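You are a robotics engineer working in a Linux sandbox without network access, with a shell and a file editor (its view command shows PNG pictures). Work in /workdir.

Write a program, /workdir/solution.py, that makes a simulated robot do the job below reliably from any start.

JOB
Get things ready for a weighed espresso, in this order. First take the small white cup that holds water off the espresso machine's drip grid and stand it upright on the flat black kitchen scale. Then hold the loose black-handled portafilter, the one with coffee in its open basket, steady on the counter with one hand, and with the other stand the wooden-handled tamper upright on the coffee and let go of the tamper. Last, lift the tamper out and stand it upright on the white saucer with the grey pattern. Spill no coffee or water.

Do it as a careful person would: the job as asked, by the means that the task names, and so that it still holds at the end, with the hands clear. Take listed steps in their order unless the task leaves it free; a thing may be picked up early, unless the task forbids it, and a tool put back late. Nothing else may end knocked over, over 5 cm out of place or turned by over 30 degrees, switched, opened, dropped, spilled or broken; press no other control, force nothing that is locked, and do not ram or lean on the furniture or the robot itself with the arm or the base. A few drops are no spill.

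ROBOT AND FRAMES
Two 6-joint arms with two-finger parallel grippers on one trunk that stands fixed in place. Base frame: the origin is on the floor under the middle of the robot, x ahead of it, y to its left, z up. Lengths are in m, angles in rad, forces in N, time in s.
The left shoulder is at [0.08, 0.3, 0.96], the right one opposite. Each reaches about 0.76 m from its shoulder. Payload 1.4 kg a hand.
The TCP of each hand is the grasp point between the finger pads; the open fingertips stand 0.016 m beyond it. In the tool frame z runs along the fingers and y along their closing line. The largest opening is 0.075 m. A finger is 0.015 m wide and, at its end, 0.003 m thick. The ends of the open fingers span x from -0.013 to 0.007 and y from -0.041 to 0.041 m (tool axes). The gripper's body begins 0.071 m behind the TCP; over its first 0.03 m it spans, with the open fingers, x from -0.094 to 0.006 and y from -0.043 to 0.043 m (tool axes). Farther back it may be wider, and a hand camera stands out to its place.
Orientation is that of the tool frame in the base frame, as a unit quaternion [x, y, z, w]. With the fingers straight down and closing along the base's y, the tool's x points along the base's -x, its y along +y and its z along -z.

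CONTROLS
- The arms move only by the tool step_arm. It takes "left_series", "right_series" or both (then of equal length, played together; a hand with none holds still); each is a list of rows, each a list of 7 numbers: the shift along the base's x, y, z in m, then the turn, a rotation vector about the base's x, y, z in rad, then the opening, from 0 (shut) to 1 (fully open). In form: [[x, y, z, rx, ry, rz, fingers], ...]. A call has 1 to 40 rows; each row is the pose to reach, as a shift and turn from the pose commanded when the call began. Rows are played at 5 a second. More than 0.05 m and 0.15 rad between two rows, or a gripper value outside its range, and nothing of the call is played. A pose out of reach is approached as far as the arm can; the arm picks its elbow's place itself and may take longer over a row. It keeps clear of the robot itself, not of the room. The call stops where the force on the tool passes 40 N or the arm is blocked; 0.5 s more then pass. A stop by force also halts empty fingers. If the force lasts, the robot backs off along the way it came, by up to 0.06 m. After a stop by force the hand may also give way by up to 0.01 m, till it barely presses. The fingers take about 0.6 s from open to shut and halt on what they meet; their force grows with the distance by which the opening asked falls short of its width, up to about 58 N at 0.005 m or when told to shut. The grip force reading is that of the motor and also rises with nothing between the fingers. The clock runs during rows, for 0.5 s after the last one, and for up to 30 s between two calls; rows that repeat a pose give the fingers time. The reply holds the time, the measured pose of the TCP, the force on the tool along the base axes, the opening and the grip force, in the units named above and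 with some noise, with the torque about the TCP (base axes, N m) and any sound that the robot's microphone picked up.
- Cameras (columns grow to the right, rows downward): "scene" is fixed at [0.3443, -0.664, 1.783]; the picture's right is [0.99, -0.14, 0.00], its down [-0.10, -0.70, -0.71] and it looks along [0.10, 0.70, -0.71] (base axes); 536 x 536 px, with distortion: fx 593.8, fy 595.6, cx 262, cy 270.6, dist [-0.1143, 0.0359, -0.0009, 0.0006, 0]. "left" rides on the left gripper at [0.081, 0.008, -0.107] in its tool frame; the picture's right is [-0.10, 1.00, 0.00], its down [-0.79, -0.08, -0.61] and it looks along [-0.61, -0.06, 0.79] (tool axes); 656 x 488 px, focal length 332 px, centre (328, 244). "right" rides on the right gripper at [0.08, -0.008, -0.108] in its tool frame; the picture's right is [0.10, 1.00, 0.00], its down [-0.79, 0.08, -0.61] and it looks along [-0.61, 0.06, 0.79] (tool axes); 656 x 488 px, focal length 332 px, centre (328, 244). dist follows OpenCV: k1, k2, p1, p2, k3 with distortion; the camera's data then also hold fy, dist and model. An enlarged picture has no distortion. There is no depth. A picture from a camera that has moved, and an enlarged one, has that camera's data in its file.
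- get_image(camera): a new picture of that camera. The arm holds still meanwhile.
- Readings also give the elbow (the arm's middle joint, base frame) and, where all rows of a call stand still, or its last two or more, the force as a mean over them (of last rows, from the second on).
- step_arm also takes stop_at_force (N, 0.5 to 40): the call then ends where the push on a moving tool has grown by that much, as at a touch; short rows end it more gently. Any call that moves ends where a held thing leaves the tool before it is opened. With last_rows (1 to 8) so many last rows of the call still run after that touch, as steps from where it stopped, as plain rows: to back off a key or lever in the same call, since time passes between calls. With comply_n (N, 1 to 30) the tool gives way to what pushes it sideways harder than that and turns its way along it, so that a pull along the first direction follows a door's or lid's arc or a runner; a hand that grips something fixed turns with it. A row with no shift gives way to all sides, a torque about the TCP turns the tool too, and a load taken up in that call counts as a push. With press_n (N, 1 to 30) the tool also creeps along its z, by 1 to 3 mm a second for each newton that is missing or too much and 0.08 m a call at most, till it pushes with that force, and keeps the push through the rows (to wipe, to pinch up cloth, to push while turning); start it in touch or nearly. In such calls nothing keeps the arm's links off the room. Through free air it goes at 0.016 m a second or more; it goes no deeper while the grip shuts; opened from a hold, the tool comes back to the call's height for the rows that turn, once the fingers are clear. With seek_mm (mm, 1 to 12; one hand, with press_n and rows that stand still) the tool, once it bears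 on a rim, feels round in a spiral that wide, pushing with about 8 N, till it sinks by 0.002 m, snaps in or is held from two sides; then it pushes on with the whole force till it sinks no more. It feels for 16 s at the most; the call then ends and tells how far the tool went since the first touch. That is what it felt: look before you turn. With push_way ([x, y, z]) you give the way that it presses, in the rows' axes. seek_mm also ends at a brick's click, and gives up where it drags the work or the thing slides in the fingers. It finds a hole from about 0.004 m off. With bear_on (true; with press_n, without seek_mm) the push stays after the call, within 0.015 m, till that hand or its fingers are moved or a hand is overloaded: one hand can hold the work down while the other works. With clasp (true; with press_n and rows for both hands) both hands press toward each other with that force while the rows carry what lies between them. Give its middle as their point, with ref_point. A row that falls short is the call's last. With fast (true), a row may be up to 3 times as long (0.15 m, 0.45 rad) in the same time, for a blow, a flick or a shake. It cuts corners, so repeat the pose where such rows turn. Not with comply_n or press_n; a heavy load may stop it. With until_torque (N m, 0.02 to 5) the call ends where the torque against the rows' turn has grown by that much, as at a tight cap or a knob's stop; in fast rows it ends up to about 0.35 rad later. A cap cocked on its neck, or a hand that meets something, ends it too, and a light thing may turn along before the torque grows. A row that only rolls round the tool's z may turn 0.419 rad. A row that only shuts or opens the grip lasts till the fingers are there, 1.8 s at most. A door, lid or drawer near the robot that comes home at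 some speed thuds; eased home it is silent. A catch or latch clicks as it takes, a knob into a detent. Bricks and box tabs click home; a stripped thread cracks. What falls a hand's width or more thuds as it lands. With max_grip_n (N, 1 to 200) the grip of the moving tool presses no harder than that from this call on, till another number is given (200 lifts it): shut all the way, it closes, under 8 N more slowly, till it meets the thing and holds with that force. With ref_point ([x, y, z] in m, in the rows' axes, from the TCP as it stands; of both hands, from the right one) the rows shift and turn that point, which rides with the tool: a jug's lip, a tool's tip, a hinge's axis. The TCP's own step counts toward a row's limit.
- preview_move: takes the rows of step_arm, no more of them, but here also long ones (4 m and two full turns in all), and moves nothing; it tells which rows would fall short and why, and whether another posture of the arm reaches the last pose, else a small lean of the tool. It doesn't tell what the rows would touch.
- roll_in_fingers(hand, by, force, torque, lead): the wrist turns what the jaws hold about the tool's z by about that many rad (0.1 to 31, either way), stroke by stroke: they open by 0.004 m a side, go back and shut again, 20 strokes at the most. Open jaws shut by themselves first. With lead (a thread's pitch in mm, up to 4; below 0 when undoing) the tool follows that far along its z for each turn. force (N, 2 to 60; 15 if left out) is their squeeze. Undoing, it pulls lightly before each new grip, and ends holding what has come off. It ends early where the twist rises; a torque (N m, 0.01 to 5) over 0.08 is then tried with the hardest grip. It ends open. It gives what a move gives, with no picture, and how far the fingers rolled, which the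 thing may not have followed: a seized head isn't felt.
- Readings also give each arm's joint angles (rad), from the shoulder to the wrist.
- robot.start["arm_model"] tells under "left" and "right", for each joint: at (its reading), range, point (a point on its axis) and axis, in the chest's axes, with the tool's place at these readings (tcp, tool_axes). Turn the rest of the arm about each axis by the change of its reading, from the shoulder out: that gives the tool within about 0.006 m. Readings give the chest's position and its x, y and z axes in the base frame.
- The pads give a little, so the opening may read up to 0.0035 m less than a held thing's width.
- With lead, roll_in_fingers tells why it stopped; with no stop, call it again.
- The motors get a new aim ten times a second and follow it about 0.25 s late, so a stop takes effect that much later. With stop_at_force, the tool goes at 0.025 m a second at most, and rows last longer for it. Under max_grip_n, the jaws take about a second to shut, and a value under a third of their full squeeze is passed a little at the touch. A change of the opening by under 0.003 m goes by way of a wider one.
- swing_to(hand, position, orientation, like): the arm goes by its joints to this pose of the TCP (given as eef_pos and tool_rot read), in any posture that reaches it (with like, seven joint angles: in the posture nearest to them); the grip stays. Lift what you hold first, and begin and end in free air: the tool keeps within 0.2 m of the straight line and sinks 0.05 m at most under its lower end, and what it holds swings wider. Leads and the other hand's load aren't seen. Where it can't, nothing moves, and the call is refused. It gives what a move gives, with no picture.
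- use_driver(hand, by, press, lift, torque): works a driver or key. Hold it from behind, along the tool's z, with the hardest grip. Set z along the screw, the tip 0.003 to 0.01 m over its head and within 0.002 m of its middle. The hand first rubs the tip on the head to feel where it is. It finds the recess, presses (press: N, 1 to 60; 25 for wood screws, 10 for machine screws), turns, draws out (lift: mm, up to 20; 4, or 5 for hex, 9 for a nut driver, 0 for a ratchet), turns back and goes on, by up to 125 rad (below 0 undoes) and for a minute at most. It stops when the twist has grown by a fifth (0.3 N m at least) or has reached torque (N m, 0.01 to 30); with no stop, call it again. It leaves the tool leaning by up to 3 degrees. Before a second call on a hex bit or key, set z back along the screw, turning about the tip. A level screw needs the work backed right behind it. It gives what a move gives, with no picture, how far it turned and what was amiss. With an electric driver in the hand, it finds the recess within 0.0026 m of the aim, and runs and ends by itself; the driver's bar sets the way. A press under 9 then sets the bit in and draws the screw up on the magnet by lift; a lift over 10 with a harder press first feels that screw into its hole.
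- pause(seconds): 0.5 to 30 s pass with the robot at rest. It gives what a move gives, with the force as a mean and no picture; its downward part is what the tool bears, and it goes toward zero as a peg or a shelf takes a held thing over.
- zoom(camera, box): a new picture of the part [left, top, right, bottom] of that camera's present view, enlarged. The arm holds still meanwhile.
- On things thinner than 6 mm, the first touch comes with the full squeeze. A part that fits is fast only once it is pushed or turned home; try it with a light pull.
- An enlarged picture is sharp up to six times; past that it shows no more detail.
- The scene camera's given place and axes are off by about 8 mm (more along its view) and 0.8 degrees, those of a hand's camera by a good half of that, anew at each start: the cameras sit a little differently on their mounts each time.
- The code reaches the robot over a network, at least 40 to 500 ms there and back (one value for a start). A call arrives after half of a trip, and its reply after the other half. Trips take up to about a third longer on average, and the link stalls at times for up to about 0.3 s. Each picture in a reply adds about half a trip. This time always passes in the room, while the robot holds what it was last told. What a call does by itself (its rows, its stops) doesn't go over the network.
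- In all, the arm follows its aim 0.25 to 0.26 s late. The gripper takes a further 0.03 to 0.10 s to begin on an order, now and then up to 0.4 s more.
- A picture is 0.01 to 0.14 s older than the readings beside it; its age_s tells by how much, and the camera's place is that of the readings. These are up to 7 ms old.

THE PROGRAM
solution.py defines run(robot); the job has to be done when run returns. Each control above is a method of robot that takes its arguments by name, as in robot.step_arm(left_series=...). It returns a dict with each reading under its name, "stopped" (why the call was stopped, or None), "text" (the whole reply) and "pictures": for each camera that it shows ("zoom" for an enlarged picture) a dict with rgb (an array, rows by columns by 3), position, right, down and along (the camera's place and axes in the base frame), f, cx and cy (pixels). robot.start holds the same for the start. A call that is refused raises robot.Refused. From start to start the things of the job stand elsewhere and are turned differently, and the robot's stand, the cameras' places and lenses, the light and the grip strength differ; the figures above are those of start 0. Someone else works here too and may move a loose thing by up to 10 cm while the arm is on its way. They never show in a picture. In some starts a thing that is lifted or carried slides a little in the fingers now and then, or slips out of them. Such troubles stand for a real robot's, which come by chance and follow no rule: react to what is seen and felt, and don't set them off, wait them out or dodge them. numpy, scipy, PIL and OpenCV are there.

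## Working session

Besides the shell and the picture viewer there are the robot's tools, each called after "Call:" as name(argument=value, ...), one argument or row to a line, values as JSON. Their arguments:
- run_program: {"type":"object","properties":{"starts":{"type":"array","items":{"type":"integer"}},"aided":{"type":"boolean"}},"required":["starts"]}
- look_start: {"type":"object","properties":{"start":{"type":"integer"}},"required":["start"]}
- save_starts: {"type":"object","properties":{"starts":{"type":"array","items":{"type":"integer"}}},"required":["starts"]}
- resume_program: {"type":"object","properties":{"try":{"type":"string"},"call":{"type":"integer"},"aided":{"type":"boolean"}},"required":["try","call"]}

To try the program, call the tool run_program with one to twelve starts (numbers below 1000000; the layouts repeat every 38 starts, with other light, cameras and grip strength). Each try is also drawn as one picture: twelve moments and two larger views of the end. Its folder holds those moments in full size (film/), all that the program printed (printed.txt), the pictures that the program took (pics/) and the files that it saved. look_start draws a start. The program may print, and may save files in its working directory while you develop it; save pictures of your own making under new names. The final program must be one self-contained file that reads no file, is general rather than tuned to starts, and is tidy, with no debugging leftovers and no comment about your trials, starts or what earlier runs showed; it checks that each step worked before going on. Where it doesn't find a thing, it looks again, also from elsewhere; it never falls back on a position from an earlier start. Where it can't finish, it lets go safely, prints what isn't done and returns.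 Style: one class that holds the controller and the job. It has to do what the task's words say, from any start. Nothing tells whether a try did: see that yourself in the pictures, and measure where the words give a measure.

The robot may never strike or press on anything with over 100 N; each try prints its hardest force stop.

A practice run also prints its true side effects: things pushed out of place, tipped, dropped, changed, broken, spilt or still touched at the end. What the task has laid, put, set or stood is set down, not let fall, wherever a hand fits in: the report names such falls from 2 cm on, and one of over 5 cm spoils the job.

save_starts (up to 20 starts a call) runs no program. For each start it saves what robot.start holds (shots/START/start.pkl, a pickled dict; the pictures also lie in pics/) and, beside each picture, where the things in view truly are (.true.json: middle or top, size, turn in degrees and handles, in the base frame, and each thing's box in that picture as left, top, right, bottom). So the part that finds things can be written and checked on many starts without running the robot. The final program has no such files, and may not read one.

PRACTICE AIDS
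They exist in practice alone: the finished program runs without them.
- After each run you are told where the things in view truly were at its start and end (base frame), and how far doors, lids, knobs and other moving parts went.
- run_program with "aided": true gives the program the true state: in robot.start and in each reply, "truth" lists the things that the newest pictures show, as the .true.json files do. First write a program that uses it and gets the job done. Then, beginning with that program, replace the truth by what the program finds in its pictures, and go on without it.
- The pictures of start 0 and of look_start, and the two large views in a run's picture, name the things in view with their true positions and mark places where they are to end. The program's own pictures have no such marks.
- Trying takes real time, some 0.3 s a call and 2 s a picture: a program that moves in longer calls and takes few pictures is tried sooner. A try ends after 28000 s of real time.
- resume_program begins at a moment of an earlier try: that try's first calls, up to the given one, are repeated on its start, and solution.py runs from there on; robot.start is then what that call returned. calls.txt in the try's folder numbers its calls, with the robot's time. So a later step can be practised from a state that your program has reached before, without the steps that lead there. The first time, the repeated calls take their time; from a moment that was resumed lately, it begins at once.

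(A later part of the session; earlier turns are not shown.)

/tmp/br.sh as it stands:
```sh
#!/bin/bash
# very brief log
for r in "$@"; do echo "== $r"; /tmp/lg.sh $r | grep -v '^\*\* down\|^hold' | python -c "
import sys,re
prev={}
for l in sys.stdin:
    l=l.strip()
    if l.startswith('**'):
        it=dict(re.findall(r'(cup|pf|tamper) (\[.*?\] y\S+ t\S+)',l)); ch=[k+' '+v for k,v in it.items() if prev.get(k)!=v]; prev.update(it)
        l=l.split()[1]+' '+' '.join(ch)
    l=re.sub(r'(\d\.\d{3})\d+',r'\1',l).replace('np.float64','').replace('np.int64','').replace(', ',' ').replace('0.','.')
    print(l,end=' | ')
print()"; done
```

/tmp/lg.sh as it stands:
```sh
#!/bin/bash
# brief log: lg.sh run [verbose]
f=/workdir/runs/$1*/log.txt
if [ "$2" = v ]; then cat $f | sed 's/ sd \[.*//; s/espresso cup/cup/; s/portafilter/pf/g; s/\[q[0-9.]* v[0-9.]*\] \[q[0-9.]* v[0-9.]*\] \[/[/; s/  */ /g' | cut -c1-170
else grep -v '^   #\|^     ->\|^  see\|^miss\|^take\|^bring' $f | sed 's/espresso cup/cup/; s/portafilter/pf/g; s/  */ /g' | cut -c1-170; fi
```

Call:
run_program(
  starts=[214,215,216,217,218,220,221,222,224,225,227,238],
  aided=true,
)

```text
start 214: the program ran to its end; ended at 312 s after 139 calls; force stops 0; side effects: none; picture: runs/034_start214/film.png
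truly, at the start (base frame, m): espresso cup middle [0.772, 0.337, 1.032], turned -98.0 degrees; kitchen scale pan top [0.478, 0.38, 0.923], turned -90.0 degrees; portafilter middle [0.41, 0.1, 0.938], turned -90.0 degrees; tamper middle [0.495, 0.224, 0.948], turned -63.0 degrees; left portafilter top [0.481, 0.1, 0.955], turned -90.0 degrees; saucer middle [0.536, -0.065, 0.913], turned -174.0 degrees; kitchen scale tare button middle [0.374, 0.325, 0.924], slid to -0.0 (shut 0.0, open 0.002); kitchen scale middle [0.46, 0.38, 0.914], turned -90.0 degrees; dry rag middle [0.668, 0.231, 0.917], its own corners [[0.611, 0.29, 0.908], [0.607, 0.28, 0.914], [0.591, 0.269, 0.915], [0.612, 0.289, 0.924]], 29% lying open; steel milk jug middle [0.598, -0.33, 0.96], turned -95.0 degrees; portafilter middle [0.714, 0.182, 1.123], turned -100.0 degrees
truly, at the end (base frame, m): espresso cup middle [0.493, 0.376, 0.95], turned -26.0 degrees; kitchen scale pan top [0.478, 0.38, 0.923], turned -90.0 degrees; portafilter middle [0.41, 0.1, 0.938], turned -89.0 degrees; tamper middle [0.537, -0.065, 0.953], turned -90.0 degrees; left portafilter top [0.481, 0.1, 0.955], turned -89.0 degrees; saucer middle [0.536, -0.065, 0.913], turned -174.0 degrees; kitchen scale tare button middle [0.374, 0.325, 0.924], slid to -0.0 (shut 0.0, open 0.002); kitchen scale middle [0.46, 0.38, 0.914], turned -90.0 degrees; dosing cup middle [0.6, -0.48, 0.935], turned -90.0 degrees; steel milk jug middle [0.598, -0.33, 0.96], turned -95.0 degrees; grinder brush middle [0.585, -0.64, 0.914], turned -87.0 degrees; paper cup middle [0.37, -0.82, 0.961], turned -90.0 degrees
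truly, parts that move: kitchen scale tare button slides from 0 (shut) to 2 (open) mm: -0 at the start, -0 to -0 on the way, -0 at the end; hot water spout turns from -24 (shut) to 24 (open) degrees: 0 at the start, 0 to 0 on the way, 0 at the end; left brew lever turns from -28 (shut) to 28 (open) degrees: -28 at the start, -28 to -28 on the way, -28 at the end; right brew lever turns from -28 (shut) to 28 (open) degrees: -28 at the start, -28 to -28 on the way, -28 at the end; main switch turns from -35 (shut) to 35 (open) degrees: 35 at the start, 35 to 35 on the way, 35 at the end; boiler down key slides from 0 (shut) to 1 (open) mm: -0 at the start, -0 to -0 on the way, -0 at the end; left temperature up key slides from 0 (shut) to 1 (open) mm: -0 at the start, -0 to -0 on the way, -0 at the end; left group heater switch turns from 20 (shut) to -20 (open) degrees: -20 at the start, -20 to -20 on the way, -20 at the end
Trouble with standing the tamper on the coffee: the tamper is not where it was.

start 215: the program ran to its end; ended at 281 s after 132 calls; force stops 0; side effects: none; picture: runs/034_start215/film.png
truly, at the start (base frame, m): espresso cup middle [0.772, 0.337, 1.032], turned -98.0 degrees; kitchen scale pan top [0.478, 0.38, 0.923], turned -90.0 degrees; portafilter middle [0.409, 0.079, 0.938], turned -91.0 degrees; tamper middle [0.51, 0.205, 0.948], turned -99.0 degrees; left portafilter top [0.48, 0.077, 0.955], turned -91.0 degrees; saucer middle [0.492, -0.052, 0.913], turned 94.0 degrees; kitchen scale tare button middle [0.374, 0.325, 0.924], slid to -0.0 (shut 0.0, open 0.002); kitchen scale middle [0.46, 0.38, 0.914], turned -90.0 degrees; dry rag middle [0.668, 0.231, 0.917], its own corners [[0.611, 0.29,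 0.908], [0.607, 0.28, 0.914], [0.591, 0.269, 0.915], [0.612, 0.289, 0.924]], 29% lying open; steel milk jug middle [0.598, -0.33, 0.96], turned -95.0 degrees; grinder brush middle [0.585, -0.64, 0.914], turned -87.0 degrees; portafilter middle [0.714, 0.182, 1.123], turned -100.0 degrees
truly, at the end (base frame, m): espresso cup middle [0.489, 0.38, 0.95], turned -11.0 degrees; kitchen scale pan top [0.478, 0.38, 0.923], turned -90.0 degrees; portafilter middle [0.409, 0.079, 0.938], turned -91.0 degrees; tamper middle [0.488, -0.051, 0.953], turned -124.0 degrees; left portafilter top [0.48, 0.078, 0.955], turned -91.0 degrees; saucer middle [0.492, -0.052, 0.913], turned 94.0 degrees; kitchen scale tare button middle [0.374, 0.325, 0.924], slid to -0.0 (shut 0.0, open 0.002); kitchen scale middle [0.46, 0.38, 0.914], turned -90.0 degrees; steel milk jug middle [0.598, -0.33, 0.96], turned -95.0 degrees; dosing cup middle [0.6, -0.48, 0.935], turned -90.0 degrees; grinder brush middle [0.585, -0.64, 0.914], turned -87.0 degrees; paper cup middle [0.37, -0.82, 0.961], turned -90.0 degrees
truly, parts that move: kitchen scale tare button slides from 0 (shut) to 2 (open) mm: -0 at the start, -0 to -0 on the way, -0 at the end; hot water spout turns from -24 (shut) to 24 (open) degrees: 0 at the start, 0 to 0 on the way, 0 at the end; right brew lever turns from -28 (shut) to 28 (open) degrees: -28 at the start, -28 to -28 on the way, -28 at the end; left brew lever turns from -28 (shut) to 28 (open) degrees: -28 at the start, -28 to -28 on the way, -28 at the end; steam wand turns from 0 (shut) to 30 (open) degrees: -0 at the start, -0 to -0 on the way, -0 at the end; boiler set key slides from 0 (shut) to 1 (open) mm: -0 at the start, -0 to -0 on the way, -0 at the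 end; boiler up key slides from 0 (shut) to 1 (open) mm: -0 at the start, -0 to -0 on the way, -0 at the end; boiler down key slides from 0 (shut) to 1 (open) mm: -0 at the start, -0 to -0 on the way, -0 at the end

start 216: the program ran to its end; ended at 284 s after 132 calls; force stops 0; side effects: none; picture: runs/034_start216/film.png
truly, at the start (base frame, m): espresso cup middle [0.772, 0.237, 1.032], turned -98.0 degrees; kitchen scale pan top [0.478, 0.28, 0.923], turned -90.0 degrees; portafilter middle [0.469, -0.007, 0.938], turned -90.0 degrees; tamper middle [0.386, 0.116, 0.948], turned 79.0 degrees; left portafilter top [0.54, -0.008, 0.955], turned -90.0 degrees; saucer middle [0.537, -0.181, 0.913], turned 25.0 degrees; kitchen scale tare button middle [0.374, 0.225, 0.924], slid to -0.0 (shut 0.0, open 0.002); kitchen scale middle [0.46, 0.28, 0.914], turned -90.0 degrees; steel milk jug middle [0.598, -0.43, 0.96], turned -95.0 degrees; dry rag middle [0.668, 0.131, 0.917], its own corners [[0.611, 0.19, 0.908], [0.607, 0.18, 0.914], [0.591, 0.169, 0.915], [0.612, 0.189, 0.924]], 29% lying open
truly, at the end (base frame, m): espresso cup middle [0.479, 0.27, 0.95], turned -96.0 degrees; portafilter middle [0.469, -0.007, 0.938], turned -90.0 degrees; tamper middle [0.534, -0.181, 0.953], turned 123.0 degrees; left portafilter top [0.54, -0.007, 0.955], turned -90.0 degrees; saucer middle [0.537, -0.181, 0.913], turned 25.0 degrees; kitchen scale tare button middle [0.374, 0.225, 0.924], slid to -0.0 (shut 0.0, open 0.002); kitchen scale middle [0.46, 0.28, 0.914], turned -90.0 degrees; steel milk jug middle [0.598, -0.43, 0.96], turned -95.0 degrees; dosing cup middle [0.6, -0.58, 0.935], turned -90.0 degrees
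truly, parts that move: kitchen scale tare button slides from 0 (shut) to 2 (open) mm: -0 at the start, -0 to -0 on the way, -0 at the end; hot water spout turns from -24 (shut) to 24 (open) degrees: 0 at the start, 0 to 0 on the way, 0 at the end; left brew lever turns from -28 (shut) to 28 (open) degrees: -28 at the start, -28 to -28 on the way, -28 at the end; right brew lever turns from -28 (shut) to 28 (open) degrees: -28 at the start, -28 to -28 on the way, -28 at the end; main switch turns from -35 (shut) to 35 (open) degrees: 35 at the start, 35 to 35 on the way, 35 at the end; boiler down key slides from 0 (shut) to 1 (open) mm: -0 at the start, -0 to -0 on the way, -0 at the end; boiler up key slides from 0 (shut) to 1 (open) mm: -0 at the start, -0 to -0 on the way, -0 at the end; boiler set key slides from 0 (shut) to 1 (open) mm: -0 at the start, -0 to -0 on the way, -0 at the end

start 217: the program ran to its end; ended at 512 s after 203 calls; force stops 0; side effects: none; picture: runs/034_start217/film.png
truly, at the start (base frame, m): espresso cup middle [0.772, 0.237, 1.032], turned -98.0 degrees; kitchen scale pan top [0.478, 0.28, 0.923], turned -90.0 degrees; portafilter middle [0.496, -0.017, 0.938], turned 106.0 degrees; tamper middle [0.416, 0.143, 0.948], turned 179.0 degrees; left portafilter top [0.428, -0.036, 0.955], turned 106.0 degrees; saucer middle [0.541, -0.245, 0.913], turned -52.0 degrees; kitchen scale tare button middle [0.374, 0.225, 0.924], slid to -0.0 (shut 0.0, open 0.002); kitchen scale middle [0.46, 0.28, 0.914], turned -90.0 degrees; steel milk jug middle [0.598, -0.43, 0.96], turned -95.0 degrees; dry rag middle [0.668, 0.131, 0.917], its own corners [[0.611, 0.19, 0.908], [0.607, 0.18, 0.914], [0.591, 0.169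, 0.915], [0.612, 0.189, 0.924]], 29% lying open
truly, at the end (base frame, m): espresso cup middle [0.488, 0.269, 0.95], turned -62.0 degrees; kitchen scale pan top [0.478, 0.28, 0.923], turned -90.0 degrees; portafilter middle [0.499, -0.018, 0.938], turned 109.0 degrees; tamper middle [0.545, -0.246, 0.953], turned 116.0 degrees; left portafilter top [0.433, -0.041, 0.955], turned 109.0 degrees; saucer middle [0.541, -0.245, 0.913], turned -52.0 degrees; kitchen scale tare button middle [0.374, 0.225, 0.924], slid to -0.0 (shut 0.0, open 0.002); kitchen scale middle [0.46, 0.28, 0.914], turned -90.0 degrees; steel milk jug middle [0.598, -0.43, 0.96], turned -95.0 degrees; dosing cup middle [0.6, -0.58, 0.935], turned -90.0 degrees
truly, parts that move: kitchen scale tare button slides from 0 (shut) to 2 (open) mm: -0 at the start, -0 to -0 on the way, -0 at the end; hot water spout turns from -24 (shut) to 24 (open) degrees: 0 at the start, 0 to 0 on the way, 0 at the end; right brew lever turns from -28 (shut) to 28 (open) degrees: -28 at the start, -28 to -28 on the way, -28 at the end; left brew lever turns from -28 (shut) to 28 (open) degrees: -28 at the start, -28 to -28 on the way, -28 at the end; steam wand turns from 0 (shut) to 30 (open) degrees: -0 at the start, -0 to -0 on the way, -0 at the end; boiler set key slides from 0 (shut) to 1 (open) mm: -0 at the start, -0 to -0 on the way, -0 at the end; boiler up key slides from 0 (shut) to 1 (open) mm: -0 at the start, -0 to -0 on the way, -0 at the end; boiler down key slides from 0 (shut) to 1 (open) mm: -0 at the start, -0 to -0 on the way, -0 at the end

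start 218: the program ran to its end; ended at 351 s after 140 calls; force stops 0; side effects: none; picture: runs/034_start218/film.png
truly, at the start (base frame, m): espresso cup middle [0.772, 0.187, 1.032], turned -98.0 degrees; kitchen scale pan top [0.478, 0.23, 0.923], turned -90.0 degrees; portafilter middle [0.458, -0.059, 0.938], turned -84.0 degrees; tamper middle [0.49, 0.054, 0.948], turned 110.0 degrees; left portafilter top [0.529, -0.052, 0.955], turned -84.0 degrees; saucer middle [0.483, -0.316, 0.913], turned 113.0 degrees; kitchen scale tare button middle [0.374, 0.175, 0.924], slid to -0.0 (shut 0.0, open 0.002); kitchen scale middle [0.46, 0.23, 0.914], turned -90.0 degrees; steel milk jug middle [0.598, -0.48, 0.96], turned -95.0 degrees; dosing cup middle [0.6, -0.63, 0.935], turned -90.0 degrees; dry rag middle [0.668, 0.081, 0.917], its own corners [[0.611, 0.14, 0.908], [0.607, 0.13, 0.914], [0.591, 0.119, 0.915], [0.612, 0.139, 0.924]], 29% lying open
truly, at the end (base frame, m): espresso cup middle [0.491, 0.222, 0.95], turned -40.0 degrees; kitchen scale pan top [0.478, 0.23, 0.923], turned -90.0 degrees; portafilter middle [0.459, -0.058, 0.938], turned -85.0 degrees; tamper middle [0.484, -0.316, 0.953], turned 52.0 degrees; left portafilter top [0.529, -0.052, 0.955], turned -85.0 degrees; saucer middle [0.483, -0.316, 0.913], turned 113.0 degrees; kitchen scale tare button middle [0.374, 0.175, 0.924], slid to -0.0 (shut 0.0, open 0.002); kitchen scale middle [0.46, 0.23, 0.914], turned -90.0 degrees; steel milk jug middle [0.598, -0.48, 0.96], turned -95.0 degrees; dosing cup middle [0.6, -0.63, 0.935], turned -90.0 degrees
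truly, parts that move: kitchen scale tare button slides from 0 (shut) to 2 (open) mm: -0 at the start, -0 to -0 on the way, -0 at the end; hot water spout turns from -24 (shut) to 24 (open) degrees: 0 at the start, 0 to 0 on the way, 0 at the end; left brew lever turns from -28 (shut) to 28 (open) degrees: -28 at the start, -28 to -28 on the way, -28 at the end; right brew lever turns from -28 (shut) to 28 (open) degrees: -28 at the start, -28 to -28 on the way, -28 at the end; main switch turns from -35 (shut) to 35 (open) degrees: 35 at the start, 35 to 35 on the way, 35 at the end; left temperature up key slides from 0 (shut) to 1 (open) mm: -0 at the start, -0 to -0 on the way, -0 at the end; left group heater switch turns from 20 (shut) to -20 (open) degrees: -20 at the start, -20 to -20 on the way, -20 at the end; left temperature down key slides from 0 (shut) to 1 (open) mm: -0 at the start, -0 to -0 on the way, -0 at the end

start 220: the program ran to its end; ended at 454 s after 190 calls; force stops 0; side effects: none; picture: runs/034_start220/film.png
truly, at the start (base frame, m): espresso cup middle [0.772, 0.137, 1.032], turned -98.0 degrees; kitchen scale pan top [0.478, 0.18, 0.923], turned -90.0 degrees; portafilter middle [0.574, -0.097, 0.938], turned 86.0 degrees; tamper middle [0.394, -0.092, 0.948], turned 35.0 degrees; left portafilter top [0.503, -0.093, 0.955], turned 86.0 degrees; saucer middle [0.462, -0.231, 0.913], turned -174.0 degrees; kitchen scale tare button middle [0.374, 0.125, 0.924], slid to -0.0 (shut 0.0, open 0.002); kitchen scale middle [0.46, 0.18, 0.914], turned -90.0 degrees; steel milk jug middle [0.598, -0.53, 0.96], turned -95.0 degrees; dosing cup middle [0.6, -0.68, 0.935], turned -90.0 degrees
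truly, at the end (base frame, m): espresso cup middle [0.498, 0.185, 0.95], turned -10.0 degrees; kitchen scale pan top [0.478, 0.18, 0.923], turned -90.0 degrees; portafilter middle [0.572, -0.101, 0.938], turned 86.0 degrees; tamper middle [0.46, -0.233, 0.953], turned 44.0 degrees; left portafilter top [0.502, -0.096, 0.955], turned 86.0 degrees; saucer middle [0.462, -0.231, 0.913], turned -174.0 degrees; kitchen scale middle [0.46, 0.18, 0.914], turned -90.0 degrees; kitchen scale tare button middle [0.374, 0.125, 0.924], slid to -0.0 (shut 0.0, open 0.002); steel milk jug middle [0.598, -0.53, 0.96], turned -95.0 degrees; tea towel middle [0.425, 0.761, 0.908], its own corners [[0.339, 0.649, 0.906], [0.346, 0.648, 0.908], [0.344, 0.657, 0.909], [0.342, 0.658, 0.911]], 26% lying open
truly, parts that move: kitchen scale tare button slides from 0 (shut) to 2 (open) mm: -0 at the start, -0 to -0 on the way, -0 at the end; hot water spout turns from -24 (shut) to 24 (open) degrees: 0 at the start, 0 to 0 on the way, 0 at the end; left brew lever turns from -28 (shut) to 28 (open) degrees: -28 at the start, -28 to -28 on the way, -28 at the end; right brew lever turns from -28 (shut) to 28 (open) degrees: -28 at the start, -28 to -28 on the way, -28 at the end; main switch turns from -35 (shut) to 35 (open) degrees: 35 at the start, 35 to 35 on the way, 35 at the end; left temperature up key slides from 0 (shut) to 1 (open) mm: -0 at the start, -0 to -0 on the way, -0 at the end; left group heater switch turns from 20 (shut) to -20 (open) degrees: -20 at the start, -20 to -20 on the way, -20 at the end; left temperature down key slides from 0 (shut) to 1 (open) mm: -0 at the start, -0 to -0 on the way, -0 at the end
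Trouble with standing the tamper on the coffee: the tamper is not where it was.

start 221: the program ran to its end; ended at 504 s after 181 calls; force stops 0; side effects: tamper tipped; tamper was dropped, not set down; tamper was let fall 8 cm into its place; picture: runs/034_start221/film.png
truly, at the start (base frame, m): espresso cup middle [0.772, 0.337, 1.032], turned -98.0 degrees; kitchen scale pan top [0.478, 0.38, 0.923], turned -90.0 degrees; portafilter middle [0.41, 0.1, 0.938], turned -90.0 degrees; tamper middle [0.402, 0.232, 0.948], turned 31.0 degrees; left portafilter top [0.481, 0.1, 0.955], turned -90.0 degrees; saucer middle [0.427, -0.153, 0.913], turned -44.0 degrees; kitchen scale tare button middle [0.374, 0.325, 0.924], slid to -0.0 (shut 0.0, open 0.002); kitchen scale middle [0.46, 0.38, 0.914], turned -90.0 degrees; dosing cup middle [0.6, -0.48, 0.935], turned -90.0 degrees; dry rag middle [0.668, 0.231, 0.917], its own corners [[0.611, 0.29, 0.908], [0.607, 0.28, 0.914], [0.591, 0.269, 0.915], [0.612, 0.289, 0.924]], 29% lying open; steel milk jug middle [0.598, -0.33, 0.96], turned -95.0 degrees; grinder brush middle [0.585, -0.64, 0.914], turned -87.0 degrees; portafilter middle [0.714, 0.182, 1.123], turned -100.0 degrees
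truly, at the end (base frame, m): espresso cup middle [0.481, 0.368, 0.95], turned -107.0 degrees; kitchen scale pan top [0.478, 0.38, 0.923], turned -90.0 degrees; portafilter middle [0.41, 0.104, 0.938], turned -88.0 degrees; tamper middle [0.56, 0.21, 0.93], turned -45.0 degrees; left portafilter top [0.481, 0.105, 0.955], turned -88.0 degrees; saucer middle [0.427, -0.153, 0.913], turned -44.0 degrees; kitchen scale tare button middle [0.374, 0.325, 0.924], slid to -0.0 (shut 0.0, open 0.002); kitchen scale middle [0.46, 0.38, 0.914], turned -90.0 degrees; dosing cup middle [0.6, -0.48, 0.935], turned -90.0 degrees; steel milk jug middle [0.598, -0.33, 0.96], turned -95.0 degrees; grinder brush middle [0.585, -0.64, 0.914], turned -87.0 degrees; paper cup middle [0.37, -0.82, 0.961], turned -90.0 degrees
truly, parts that move: kitchen scale tare button slides from 0 (shut) to 2 (open) mm: -0 at the start, -0 to -0 on the way, -0 at the end; hot water spout turns from -24 (shut) to 24 (open) degrees: 0 at the start, 0 to 0 on the way, 0 at the end; right brew lever turns from -28 (shut) to 28 (open) degrees: -28 at the start, -28 to -28 on the way, -28 at the end; left brew lever turns from -28 (shut) to 28 (open) degrees: -28 at the start, -28 to -28 on the way, -28 at the end; steam wand turns from 0 (shut) to 30 (open) degrees: -0 at the start, -0 to -0 on the way, -0 at the end; boiler set key slides from 0 (shut) to 1 (open) mm: -0 at the start, -0 to -0 on the way, -0 at the end; boiler up key slides from 0 (shut) to 1 (open) mm: -0 at the start, -0 to -0 on the way, -0 at the end; boiler down key slides from 0 (shut) to 1 (open) mm: -0 at the start, -0 to -0 on the way, -0 at the end
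Trouble with standing the tamper on the saucer: the left arm was stopped in row 11 (left hand): the held thing left the tool; the commanded pose is now the measured one.
Trouble with standing the tamper on the saucer: the left arm was stopped in row 14 (left hand): the held thing left the tool; the commanded pose is now the measured one.
Trouble with standing the tamper on the saucer: the tamper is not to be seen.
Trouble with standing the tamper on the saucer: the left hand has no room to take the toppled tamper.
Not done: standing the tamper on the saucer.
Not done: putting the portafilter back.

start 222: the program ran to its end; ended at 272 s after 119 calls; force stops 0; side effects: none; picture: runs/034_start222/film.png
truly, at the start (base frame, m): espresso cup middle [0.772, 0.337, 1.032], turned -98.0 degrees; kitchen scale pan top [0.478, 0.38, 0.923], turned -90.0 degrees; portafilter middle [0.477, 0.083, 0.938], turned -96.0 degrees; tamper middle [0.421, 0.24, 0.948], turned 169.0 degrees; left portafilter top [0.548, 0.076, 0.955], turned -96.0 degrees; saucer middle [0.417, -0.098, 0.913], turned -36.0 degrees; kitchen scale tare button middle [0.374, 0.325, 0.924], slid to -0.0 (shut 0.0, open 0.002); kitchen scale middle [0.46, 0.38, 0.914], turned -90.0 degrees; dry rag middle [0.668, 0.231, 0.917], its own corners [[0.611, 0.29, 0.908], [0.607, 0.28, 0.914], [0.591, 0.269, 0.915], [0.612, 0.289, 0.924]], 29% lying open; steel milk jug middle [0.598, -0.33, 0.96], turned -95.0 degrees; portafilter middle [0.714, 0.182, 1.123], turned -100.0 degrees
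truly, at the end (base frame, m): espresso cup middle [0.473, 0.37, 0.95], turned -83.0 degrees; portafilter middle [0.477, 0.083, 0.938], turned -96.0 degrees; tamper middle [0.415, -0.098, 0.953], turned -168.0 degrees; left portafilter top [0.548, 0.076, 0.955], turned -96.0 degrees; saucer middle [0.417, -0.098, 0.913], turned -36.0 degrees; kitchen scale tare button middle [0.374, 0.325, 0.924], slid to -0.0 (shut 0.0, open 0.002); kitchen scale middle [0.46, 0.38, 0.914], turned -90.0 degrees; steel milk jug middle [0.598, -0.33, 0.96], turned -95.0 degrees; dosing cup middle [0.6, -0.48, 0.935], turned -90.0 degrees; grinder brush middle [0.585, -0.64, 0.914], turned -87.0 degrees
truly, parts that move: kitchen scale tare button slides from 0 (shut) to 2 (open) mm: -0 at the start, -0 to -0 on the way, -0 at the end; hot water spout turns from -24 (shut) to 24 (open) degrees: 0 at the start, 0 to 0 on the way, 0 at the end; left brew lever turns from -28 (shut) to 28 (open) degrees: -28 at the start, -28 to -28 on the way, -28 at the end; right brew lever turns from -28 (shut) to 28 (open) degrees: -28 at the start, -28 to -28 on the way, -28 at the end; main switch turns from -35 (shut) to 35 (open) degrees: 35 at the start, 35 to 35 on the way, 35 at the end; boiler down key slides from 0 (shut) to 1 (open) mm: -0 at the start, -0 to -0 on the way, -0 at the end; left temperature up key slides from 0 (shut) to 1 (open) mm: -0 at the start, -0 to -0 on the way, -0 at the end; left group heater switch turns from 20 (shut) to -20 (open) degrees: -20 at the start, -20 to -20 on the way, -20 at the end

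start 224: the program ran to its end; ended at 357 s after 153 calls; force stops 0; side effects: none; picture: runs/034_start224/film.png
truly, at the start (base frame, m): espresso cup middle [0.772, 0.137, 1.032], turned -98.0 degrees; kitchen scale pan top [0.478, 0.18, 0.923], turned -90.0 degrees; portafilter middle [0.41, -0.1, 0.938], turned -90.0 degrees; tamper middle [0.35, 0.004, 0.948], turned -47.0 degrees; left portafilter top [0.481, -0.1, 0.955], turned -90.0 degrees; saucer middle [0.485, -0.362, 0.913], turned 66.0 degrees; kitchen scale tare button middle [0.374, 0.125, 0.924], slid to -0.0 (shut 0.0, open 0.002); kitchen scale middle [0.46, 0.18, 0.914], turned -90.0 degrees; steel milk jug middle [0.598, -0.53, 0.96], turned -95.0 degrees; dosing cup middle [0.6, -0.68, 0.935], turned -90.0 degrees; top barista drawers barista drawer middle [0.55, 0.58, 0.779], slid to 0.0 (shut 0.0, open 0.475)
truly, at the end (base frame, m): espresso cup middle [0.473, 0.173, 0.95], turned -152.0 degrees; kitchen scale pan top [0.478, 0.18, 0.923], turned -90.0 degrees; portafilter middle [0.411, -0.099, 0.938], turned -90.0 degrees; tamper middle [0.482, -0.362, 0.953], turned -51.0 degrees; left portafilter top [0.481, -0.1, 0.955], turned -90.0 degrees; saucer middle [0.485, -0.362, 0.913], turned 66.0 degrees; kitchen scale middle [0.46, 0.18, 0.914], turned -90.0 degrees; kitchen scale tare button middle [0.374, 0.125, 0.924], slid to -0.0 (shut 0.0, open 0.002); steel milk jug middle [0.598, -0.53, 0.96], turned -95.0 degrees
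truly, parts that move: kitchen scale tare button slides from 0 (shut) to 2 (open) mm: -0 at the start, -0 to -0 on the way, -0 at the end; top barista drawers barista drawer slides from 0 (shut) to 475 (open) mm: 0 at the start, 0 to 0 on the way, 0 at the end; hot water spout turns from -24 (shut) to 24 (open) degrees: 0 at the start, 0 to 0 on the way, 0 at the end; left brew lever turns from -28 (shut) to 28 (open) degrees: -28 at the start, -28 to -28 on the way, -28 at the end; right brew lever turns from -28 (shut) to 28 (open) degrees: -28 at the start, -28 to -28 on the way, -28 at the end; main switch turns from -35 (shut) to 35 (open) degrees: 35 at the start, 35 to 35 on the way, 35 at the end; boiler down key slides from 0 (shut) to 1 (open) mm: -0 at the start, -0 to -0 on the way, -0 at the end; boiler up key slides from 0 (shut) to 1 (open) mm: -0 at the start, -0 to -0 on the way, -0 at the end

start 225: the program ran to its end; ended at 349 s after 143 calls; force stops 0; side effects: none; picture: runs/034_start225/film.png
truly, at the start (base frame, m): espresso cup middle [0.772, 0.237, 1.032], turned -98.0 degrees; kitchen scale pan top [0.478, 0.28, 0.923], turned -90.0 degrees; portafilter middle [0.416, -0.014, 0.938], turned -95.0 degrees; tamper middle [0.4, 0.142, 0.948], turned -112.0 degrees; left portafilter top [0.487, -0.02, 0.955], turned -95.0 degrees; saucer middle [0.422, -0.263, 0.913], turned 48.0 degrees; kitchen scale tare button middle [0.374, 0.225, 0.924], slid to -0.0 (shut 0.0, open 0.002); kitchen scale middle [0.46, 0.28, 0.914], turned -90.0 degrees; steel milk jug middle [0.598, -0.43, 0.96], turned -95.0 degrees; dosing cup middle [0.6, -0.58, 0.935], turned -90.0 degrees; dry rag middle [0.668, 0.131, 0.917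], its own corners [[0.611, 0.19, 0.908], [0.607, 0.18, 0.914], [0.591, 0.169, 0.915], [0.612, 0.189, 0.924]], 29% lying open
truly, at the end (base frame, m): espresso cup middle [0.492, 0.275, 0.95], turned -25.0 degrees; kitchen scale pan top [0.478, 0.28, 0.923], turned -90.0 degrees; portafilter middle [0.416, -0.015, 0.938], turned -94.0 degrees; tamper middle [0.42, -0.26, 0.953], turned -114.0 degrees; left portafilter top [0.487, -0.02, 0.955], turned -94.0 degrees; saucer middle [0.422, -0.263, 0.913], turned 48.0 degrees; kitchen scale tare button middle [0.374, 0.225, 0.924], slid to -0.0 (shut 0.0, open 0.002); kitchen scale middle [0.46, 0.28, 0.914], turned -90.0 degrees; steel milk jug middle [0.598, -0.43, 0.96], turned -95.0 degrees; dosing cup middle [0.6, -0.58, 0.935], turned -90.0 degrees
truly, parts that move: kitchen scale tare button slides from 0 (shut) to 2 (open) mm: -0 at the start, -0 to -0 on the way, -0 at the end; hot water spout turns from -24 (shut) to 24 (open) degrees: 0 at the start, 0 to 0 on the way, 0 at the end; left brew lever turns from -28 (shut) to 28 (open) degrees: -28 at the start, -28 to -28 on the way, -28 at the end; right brew lever turns from -28 (shut) to 28 (open) degrees: -28 at the start, -28 to -28 on the way, -28 at the end; main switch turns from -35 (shut) to 35 (open) degrees: 35 at the start, 35 to 35 on the way, 35 at the end; boiler up key slides from 0 (shut) to 1 (open) mm: -0 at the start, -0 to -0 on the way, -0 at the end; boiler down key slides from 0 (shut) to 1 (open) mm: -0 at the start, -0 to -0 on the way, -0 at the end; boiler set key slides from 0 (shut) to 1 (open) mm: -0 at the start, -0 to -0 on the way, -0 at the end

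start 227: the program ran to its end; ended at 354 s after 156 calls; force stops 0; side effects: none; picture: runs/034_start227/film.png
truly, at the start (base frame, m): espresso cup middle [0.772, 0.337, 1.032], turned -98.0 degrees; kitchen scale pan top [0.478, 0.38, 0.923], turned -90.0 degrees; portafilter middle [0.473, 0.048, 0.938], turned -68.0 degrees; tamper middle [0.526, 0.238, 0.948], turned -170.0 degrees; left portafilter top [0.539, 0.074, 0.955], turned -68.0 degrees; saucer middle [0.458, -0.128, 0.913], turned -141.0 degrees; kitchen scale tare button middle [0.374, 0.325, 0.924], slid to -0.0 (shut 0.0, open 0.002); kitchen scale middle [0.46, 0.38, 0.914], turned -90.0 degrees; dry rag middle [0.668, 0.231, 0.917], its own corners [[0.611, 0.29, 0.908], [0.607, 0.28, 0.914], [0.591, 0.269, 0.915], [0.612, 0.289, 0.924]], 29% lying open; steel milk jug middle [0.598, -0.33, 0.96], turned -95.0 degrees; portafilter middle [0.714, 0.182, 1.123], turned -100.0 degrees
truly, at the end (base frame, m): espresso cup middle [0.498, 0.38, 0.95], turned -3.0 degrees; kitchen scale pan top [0.478, 0.38, 0.923], turned -90.0 degrees; portafilter middle [0.474, 0.048, 0.938], turned -68.0 degrees; tamper middle [0.454, -0.126, 0.953], turned 148.0 degrees; left portafilter top [0.539, 0.075, 0.955], turned -68.0 degrees; saucer middle [0.458, -0.128, 0.913], turned -141.0 degrees; kitchen scale tare button middle [0.374, 0.325, 0.924], slid to -0.0 (shut 0.0, open 0.002); kitchen scale middle [0.46, 0.38, 0.914], turned -90.0 degrees; dosing cup middle [0.6, -0.48, 0.935], turned -90.0 degrees; steel milk jug middle [0.598, -0.33, 0.96], turned -95.0 degrees; grinder brush middle [0.585, -0.64, 0.914], turned -87.0 degrees; paper cup middle [0.37, -0.82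, 0.961], turned -90.0 degrees
truly, parts that move: kitchen scale tare button slides from 0 (shut) to 2 (open) mm: -0 at the start, -0 to -0 on the way, -0 at the end; hot water spout turns from -24 (shut) to 24 (open) degrees: 0 at the start, 0 to 0 on the way, 0 at the end; left brew lever turns from -28 (shut) to 28 (open) degrees: -28 at the start, -28 to -28 on the way, -28 at the end; right brew lever turns from -28 (shut) to 28 (open) degrees: -28 at the start, -28 to -28 on the way, -28 at the end; main switch turns from -35 (shut) to 35 (open) degrees: 35 at the start, 35 to 35 on the way, 35 at the end; left temperature up key slides from 0 (shut) to 1 (open) mm: -0 at the start, -0 to -0 on the way, -0 at the end; left group heater switch turns from 20 (shut) to -20 (open) degrees: -20 at the start, -20 to -20 on the way, -20 at the end; left temperature down key slides from 0 (shut) to 1 (open) mm: -0 at the start, -0 to -0 on the way, -0 at the end
Trouble with standing the tamper on the coffee: the tamper is not where it was.

start 238: the program ran to its end; ended at 315 s after 133 calls; force stops 0; side effects: none; picture: runs/034_start238/film.png
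truly, at the start (base frame, m): espresso cup middle [0.772, 0.237, 1.032], turned -98.0 degrees; kitchen scale pan top [0.478, 0.28, 0.923], turned -90.0 degrees; portafilter middle [0.444, -0.001, 0.938], turned -98.0 degrees; tamper middle [0.406, 0.141, 0.948], turned -79.0 degrees; left portafilter top [0.514, -0.011, 0.955], turned -98.0 degrees; saucer middle [0.531, -0.151, 0.913], turned -163.0 degrees; kitchen scale tare button middle [0.374, 0.225, 0.924], slid to -0.0 (shut 0.0, open 0.002); kitchen scale middle [0.46, 0.28, 0.914], turned -90.0 degrees; steel milk jug middle [0.598, -0.43, 0.96], turned -95.0 degrees; dosing cup middle [0.6, -0.58, 0.935], turned -90.0 degrees; dry rag middle [0.668, 0.131, 0.917], its own corners [[0.611, 0.19, 0.908], [0.607, 0.18, 0.914], [0.591, 0.169, 0.915], [0.612, 0.189, 0.924]], 29% lying open
truly, at the end (base frame, m): espresso cup middle [0.47, 0.275, 0.95], turned -153.0 degrees; kitchen scale pan top [0.478, 0.28, 0.923], turned -90.0 degrees; portafilter middle [0.444, -0.001, 0.938], turned -98.0 degrees; tamper middle [0.53, -0.151, 0.953], turned -18.0 degrees; left portafilter top [0.514, -0.011, 0.955], turned -98.0 degrees; saucer middle [0.531, -0.151, 0.913], turned -162.0 degrees; kitchen scale tare button middle [0.374, 0.225, 0.924], slid to -0.0 (shut 0.0, open 0.002); kitchen scale middle [0.46, 0.28, 0.914], turned -90.0 degrees; steel milk jug middle [0.598, -0.43, 0.96], turned -95.0 degrees; dosing cup middle [0.6, -0.58, 0.935], turned -90.0 degrees
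truly, parts that move: kitchen scale tare button slides from 0 (shut) to 2 (open) mm: -0 at the start, -0 to -0 on the way, -0 at the end; hot water spout turns from -24 (shut) to 24 (open) degrees: 0 at the start, 0 to 0 on the way, 0 at the end; left brew lever turns from -28 (shut) to 28 (open) degrees: -28 at the start, -28 to -28 on the way, -28 at the end; right brew lever turns from -28 (shut) to 28 (open) degrees: -28 at the start, -28 to -28 on the way, -28 at the end; left temperature up key slides from 0 (shut) to 1 (open) mm: -0 at the start, -0 to -0 on the way, -0 at the end; left group heater switch turns from 20 (shut) to -20 (open) degrees: -20 at the start, -20 to -20 on the way, -20 at the end; left temperature down key slides from 0 (shut) to 1 (open) mm: -0 at the start, -0 to -0 on the way, -0 at the end; right group heater switch turns from 20 (shut) to -20 (open) degrees: -20 at the start, -20 to -20 on the way, -20 at the end
```

```bash
cd /workdir; /tmp/br.sh 034_start221 | cut -c1-3500; /tmp/lg.sh 034_start221 v | grep -n "left the tool" | cut -c1-200
```

```text
== 034_start221
find machine scene ('1.10 q.83 v1.00' array([.759 .196 .905])) | find scale scene ('1.29 q.94 v1.00' array([.444 .399 .905])) | find saucer scene ('1.32 q1.00 v1.00' array([ .428 -.146 .903])) | find tamper scene ('1.19 q.86 v1.00' array([.402 .221 .914])) | find pf scene ('1.23 q.85 v.92' array([.482 .108 .967])) | orient pf 1.23 1.23 0 | find cup scene ('1.07 q.83 v.35' array([.777 .361 1.004 ])) | find cup left ('.98 q.74 v1.00' array([.761 .351 1.014])) | find cup right ('.97 q.72 v.60' array([.826 .399 .990])) | find cup scene ('1.10 q.85 v.35' array([.775 .358 1.004])) | find cup left None | find cup right ('1.08 q.86 v.36' array([.839  .403 1.001])) | find cup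 scene None | find cup left ('.90 q.73 v1.00' array([.769 .346 1.01 ])) | find cup right ('1.11 q.79 v1.00' array([.753 .319 1.013])) | plan cup left [.389 .55 .905 ] .019 pitch 14 | orient cup .00 .32 276 | taken cup [.778 .335 1.032] y-60 t0 pf [.41 .1 .938] y-90 t2 tamper [.402 .232 .948] y31 t0 | lifted cup [.762 .334 1.047] y-60 t1 | stood cup [.4 .535 .932] y-57 t0 | plan cup left None .019 pitch 37 | orient cup .00 .40 322 | taken cup [.405 .541 .932] y-22 t0 | lifted cup [.392 .532 .948] y-22 t0 | stood cup [.481 .368 .95] y-107 t0 | plan tamper left None .024 pitch 52 | orient pf .94 .94 182 | taken  | taken  | lifted tamper [.401 .232 .986] y31 t0 | in tamper [.481 .101 1.01] y2 t1 | REL [ 4.349 -3.088 -7.396] [ 2.965 -2.084 -7.941] | REL [ 4.349 -3.088 -7.396] [ 2.965 -2.084 -7.941] | stood tamper [.483 .1 1.008] y2 t2 | REL [ 2.577 -.045 -7.408 ] [ 1.795 -.267 -7.998] | plan tamper left None .024 pitch 45 | taken tamper [.483 .099 1.008] y2 t2 | TROUBLE the left arm was stopped in row 11 (left hand): the held thing left the tool; the commanded pose is now the measured one | MOVED tamper [-.015 -.021 .029 -.280 .291 -.001] | stood tamper [.497 .122 1.005] y-8 t38 | stood  | find toppled tamper scene None | find toppled tamper left None | find toppled tamper right None | orient pf 1.38 1.38 0 | plan tamper left None .024 pitch 45 | MOVED tamper [-.003 .013 -.007 -.437 .035 -.286 ] | taken pf [.411 .102 .938] y-89 t2 tamper [.496 .119 1.005] y-12 t31 | TROUBLE the left arm was stopped in row 14 (left hand): the held thing left the tool; the commanded pose is now the measured one | find toppled tamper scene None | find toppled tamper left None | find toppled tamper right None | orient pf .73 .86 358 | find toppled tamper scene ('1.00 q.65 v1.00' array([.543 .189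 .907])) | find toppled tamper left None | find toppled tamper right None | plan tamper left None .005 pitch 47 | TROUBLE the tamper is not to be seen | find toppled tamper scene ('1.06 q.68 v1.00' array([.545  .193 .904])) | find toppled tamper left ('.84 q.71 v.47' array([.633 .173 .883])) | find toppled tamper right None | find tamper scene None | find tamper left None | find tamper right None | orient pf 1.00 1.31 358 | MOVED cup [ .010 .012 -. .009 .057 -.522 ] | find toppled tamper scene None | find toppled tamper left ('1.07 q.72 v1.00' array([.547 .186 .906])) | find toppled tamper right None | find tamper scene None | find tamper left ('.99 q.79 v.36' array([.550 .187 .857])) | find tamper right None | find toppled tamper scene None | find toppled tamper left ('1.06 q.74 v1.00' array([.543 .183 .904])) | find toppled tamper right None | find tamper scene None | find tamper left None | find tamper right None | find toppled tamper scene ('1.04 q.67 v1.00' array([.544  .187 .909])) | find toppled tamper 
292: #118 t281.5 l n14 d [ 5.4 -3.3 54.9] p [0.4932, 0.0964, 1.0834] F [2.6, -0.7, 1.6] w 0.0 39.7 stopped in row 11 (left hand): the held thing left the tool; the commanded 
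293:TROUBLE the left arm was stopped in row 11 (left hand): the held thing left the tool; the commanded pose is now the measured one
367: #141 t342.4 l n14 d [ 9.7 -3.8 58. ] p [0.5152, 0.1299, 1.0716] F [0.6, -0.6, -0.4] w 0.0 40.1 stopped in row 14 (left hand): the held thing left the tool; the commanded
368:TROUBLE the left arm was stopped in row 14 (left hand): the held thing left the tool; the commanded pose is now the measured one
```

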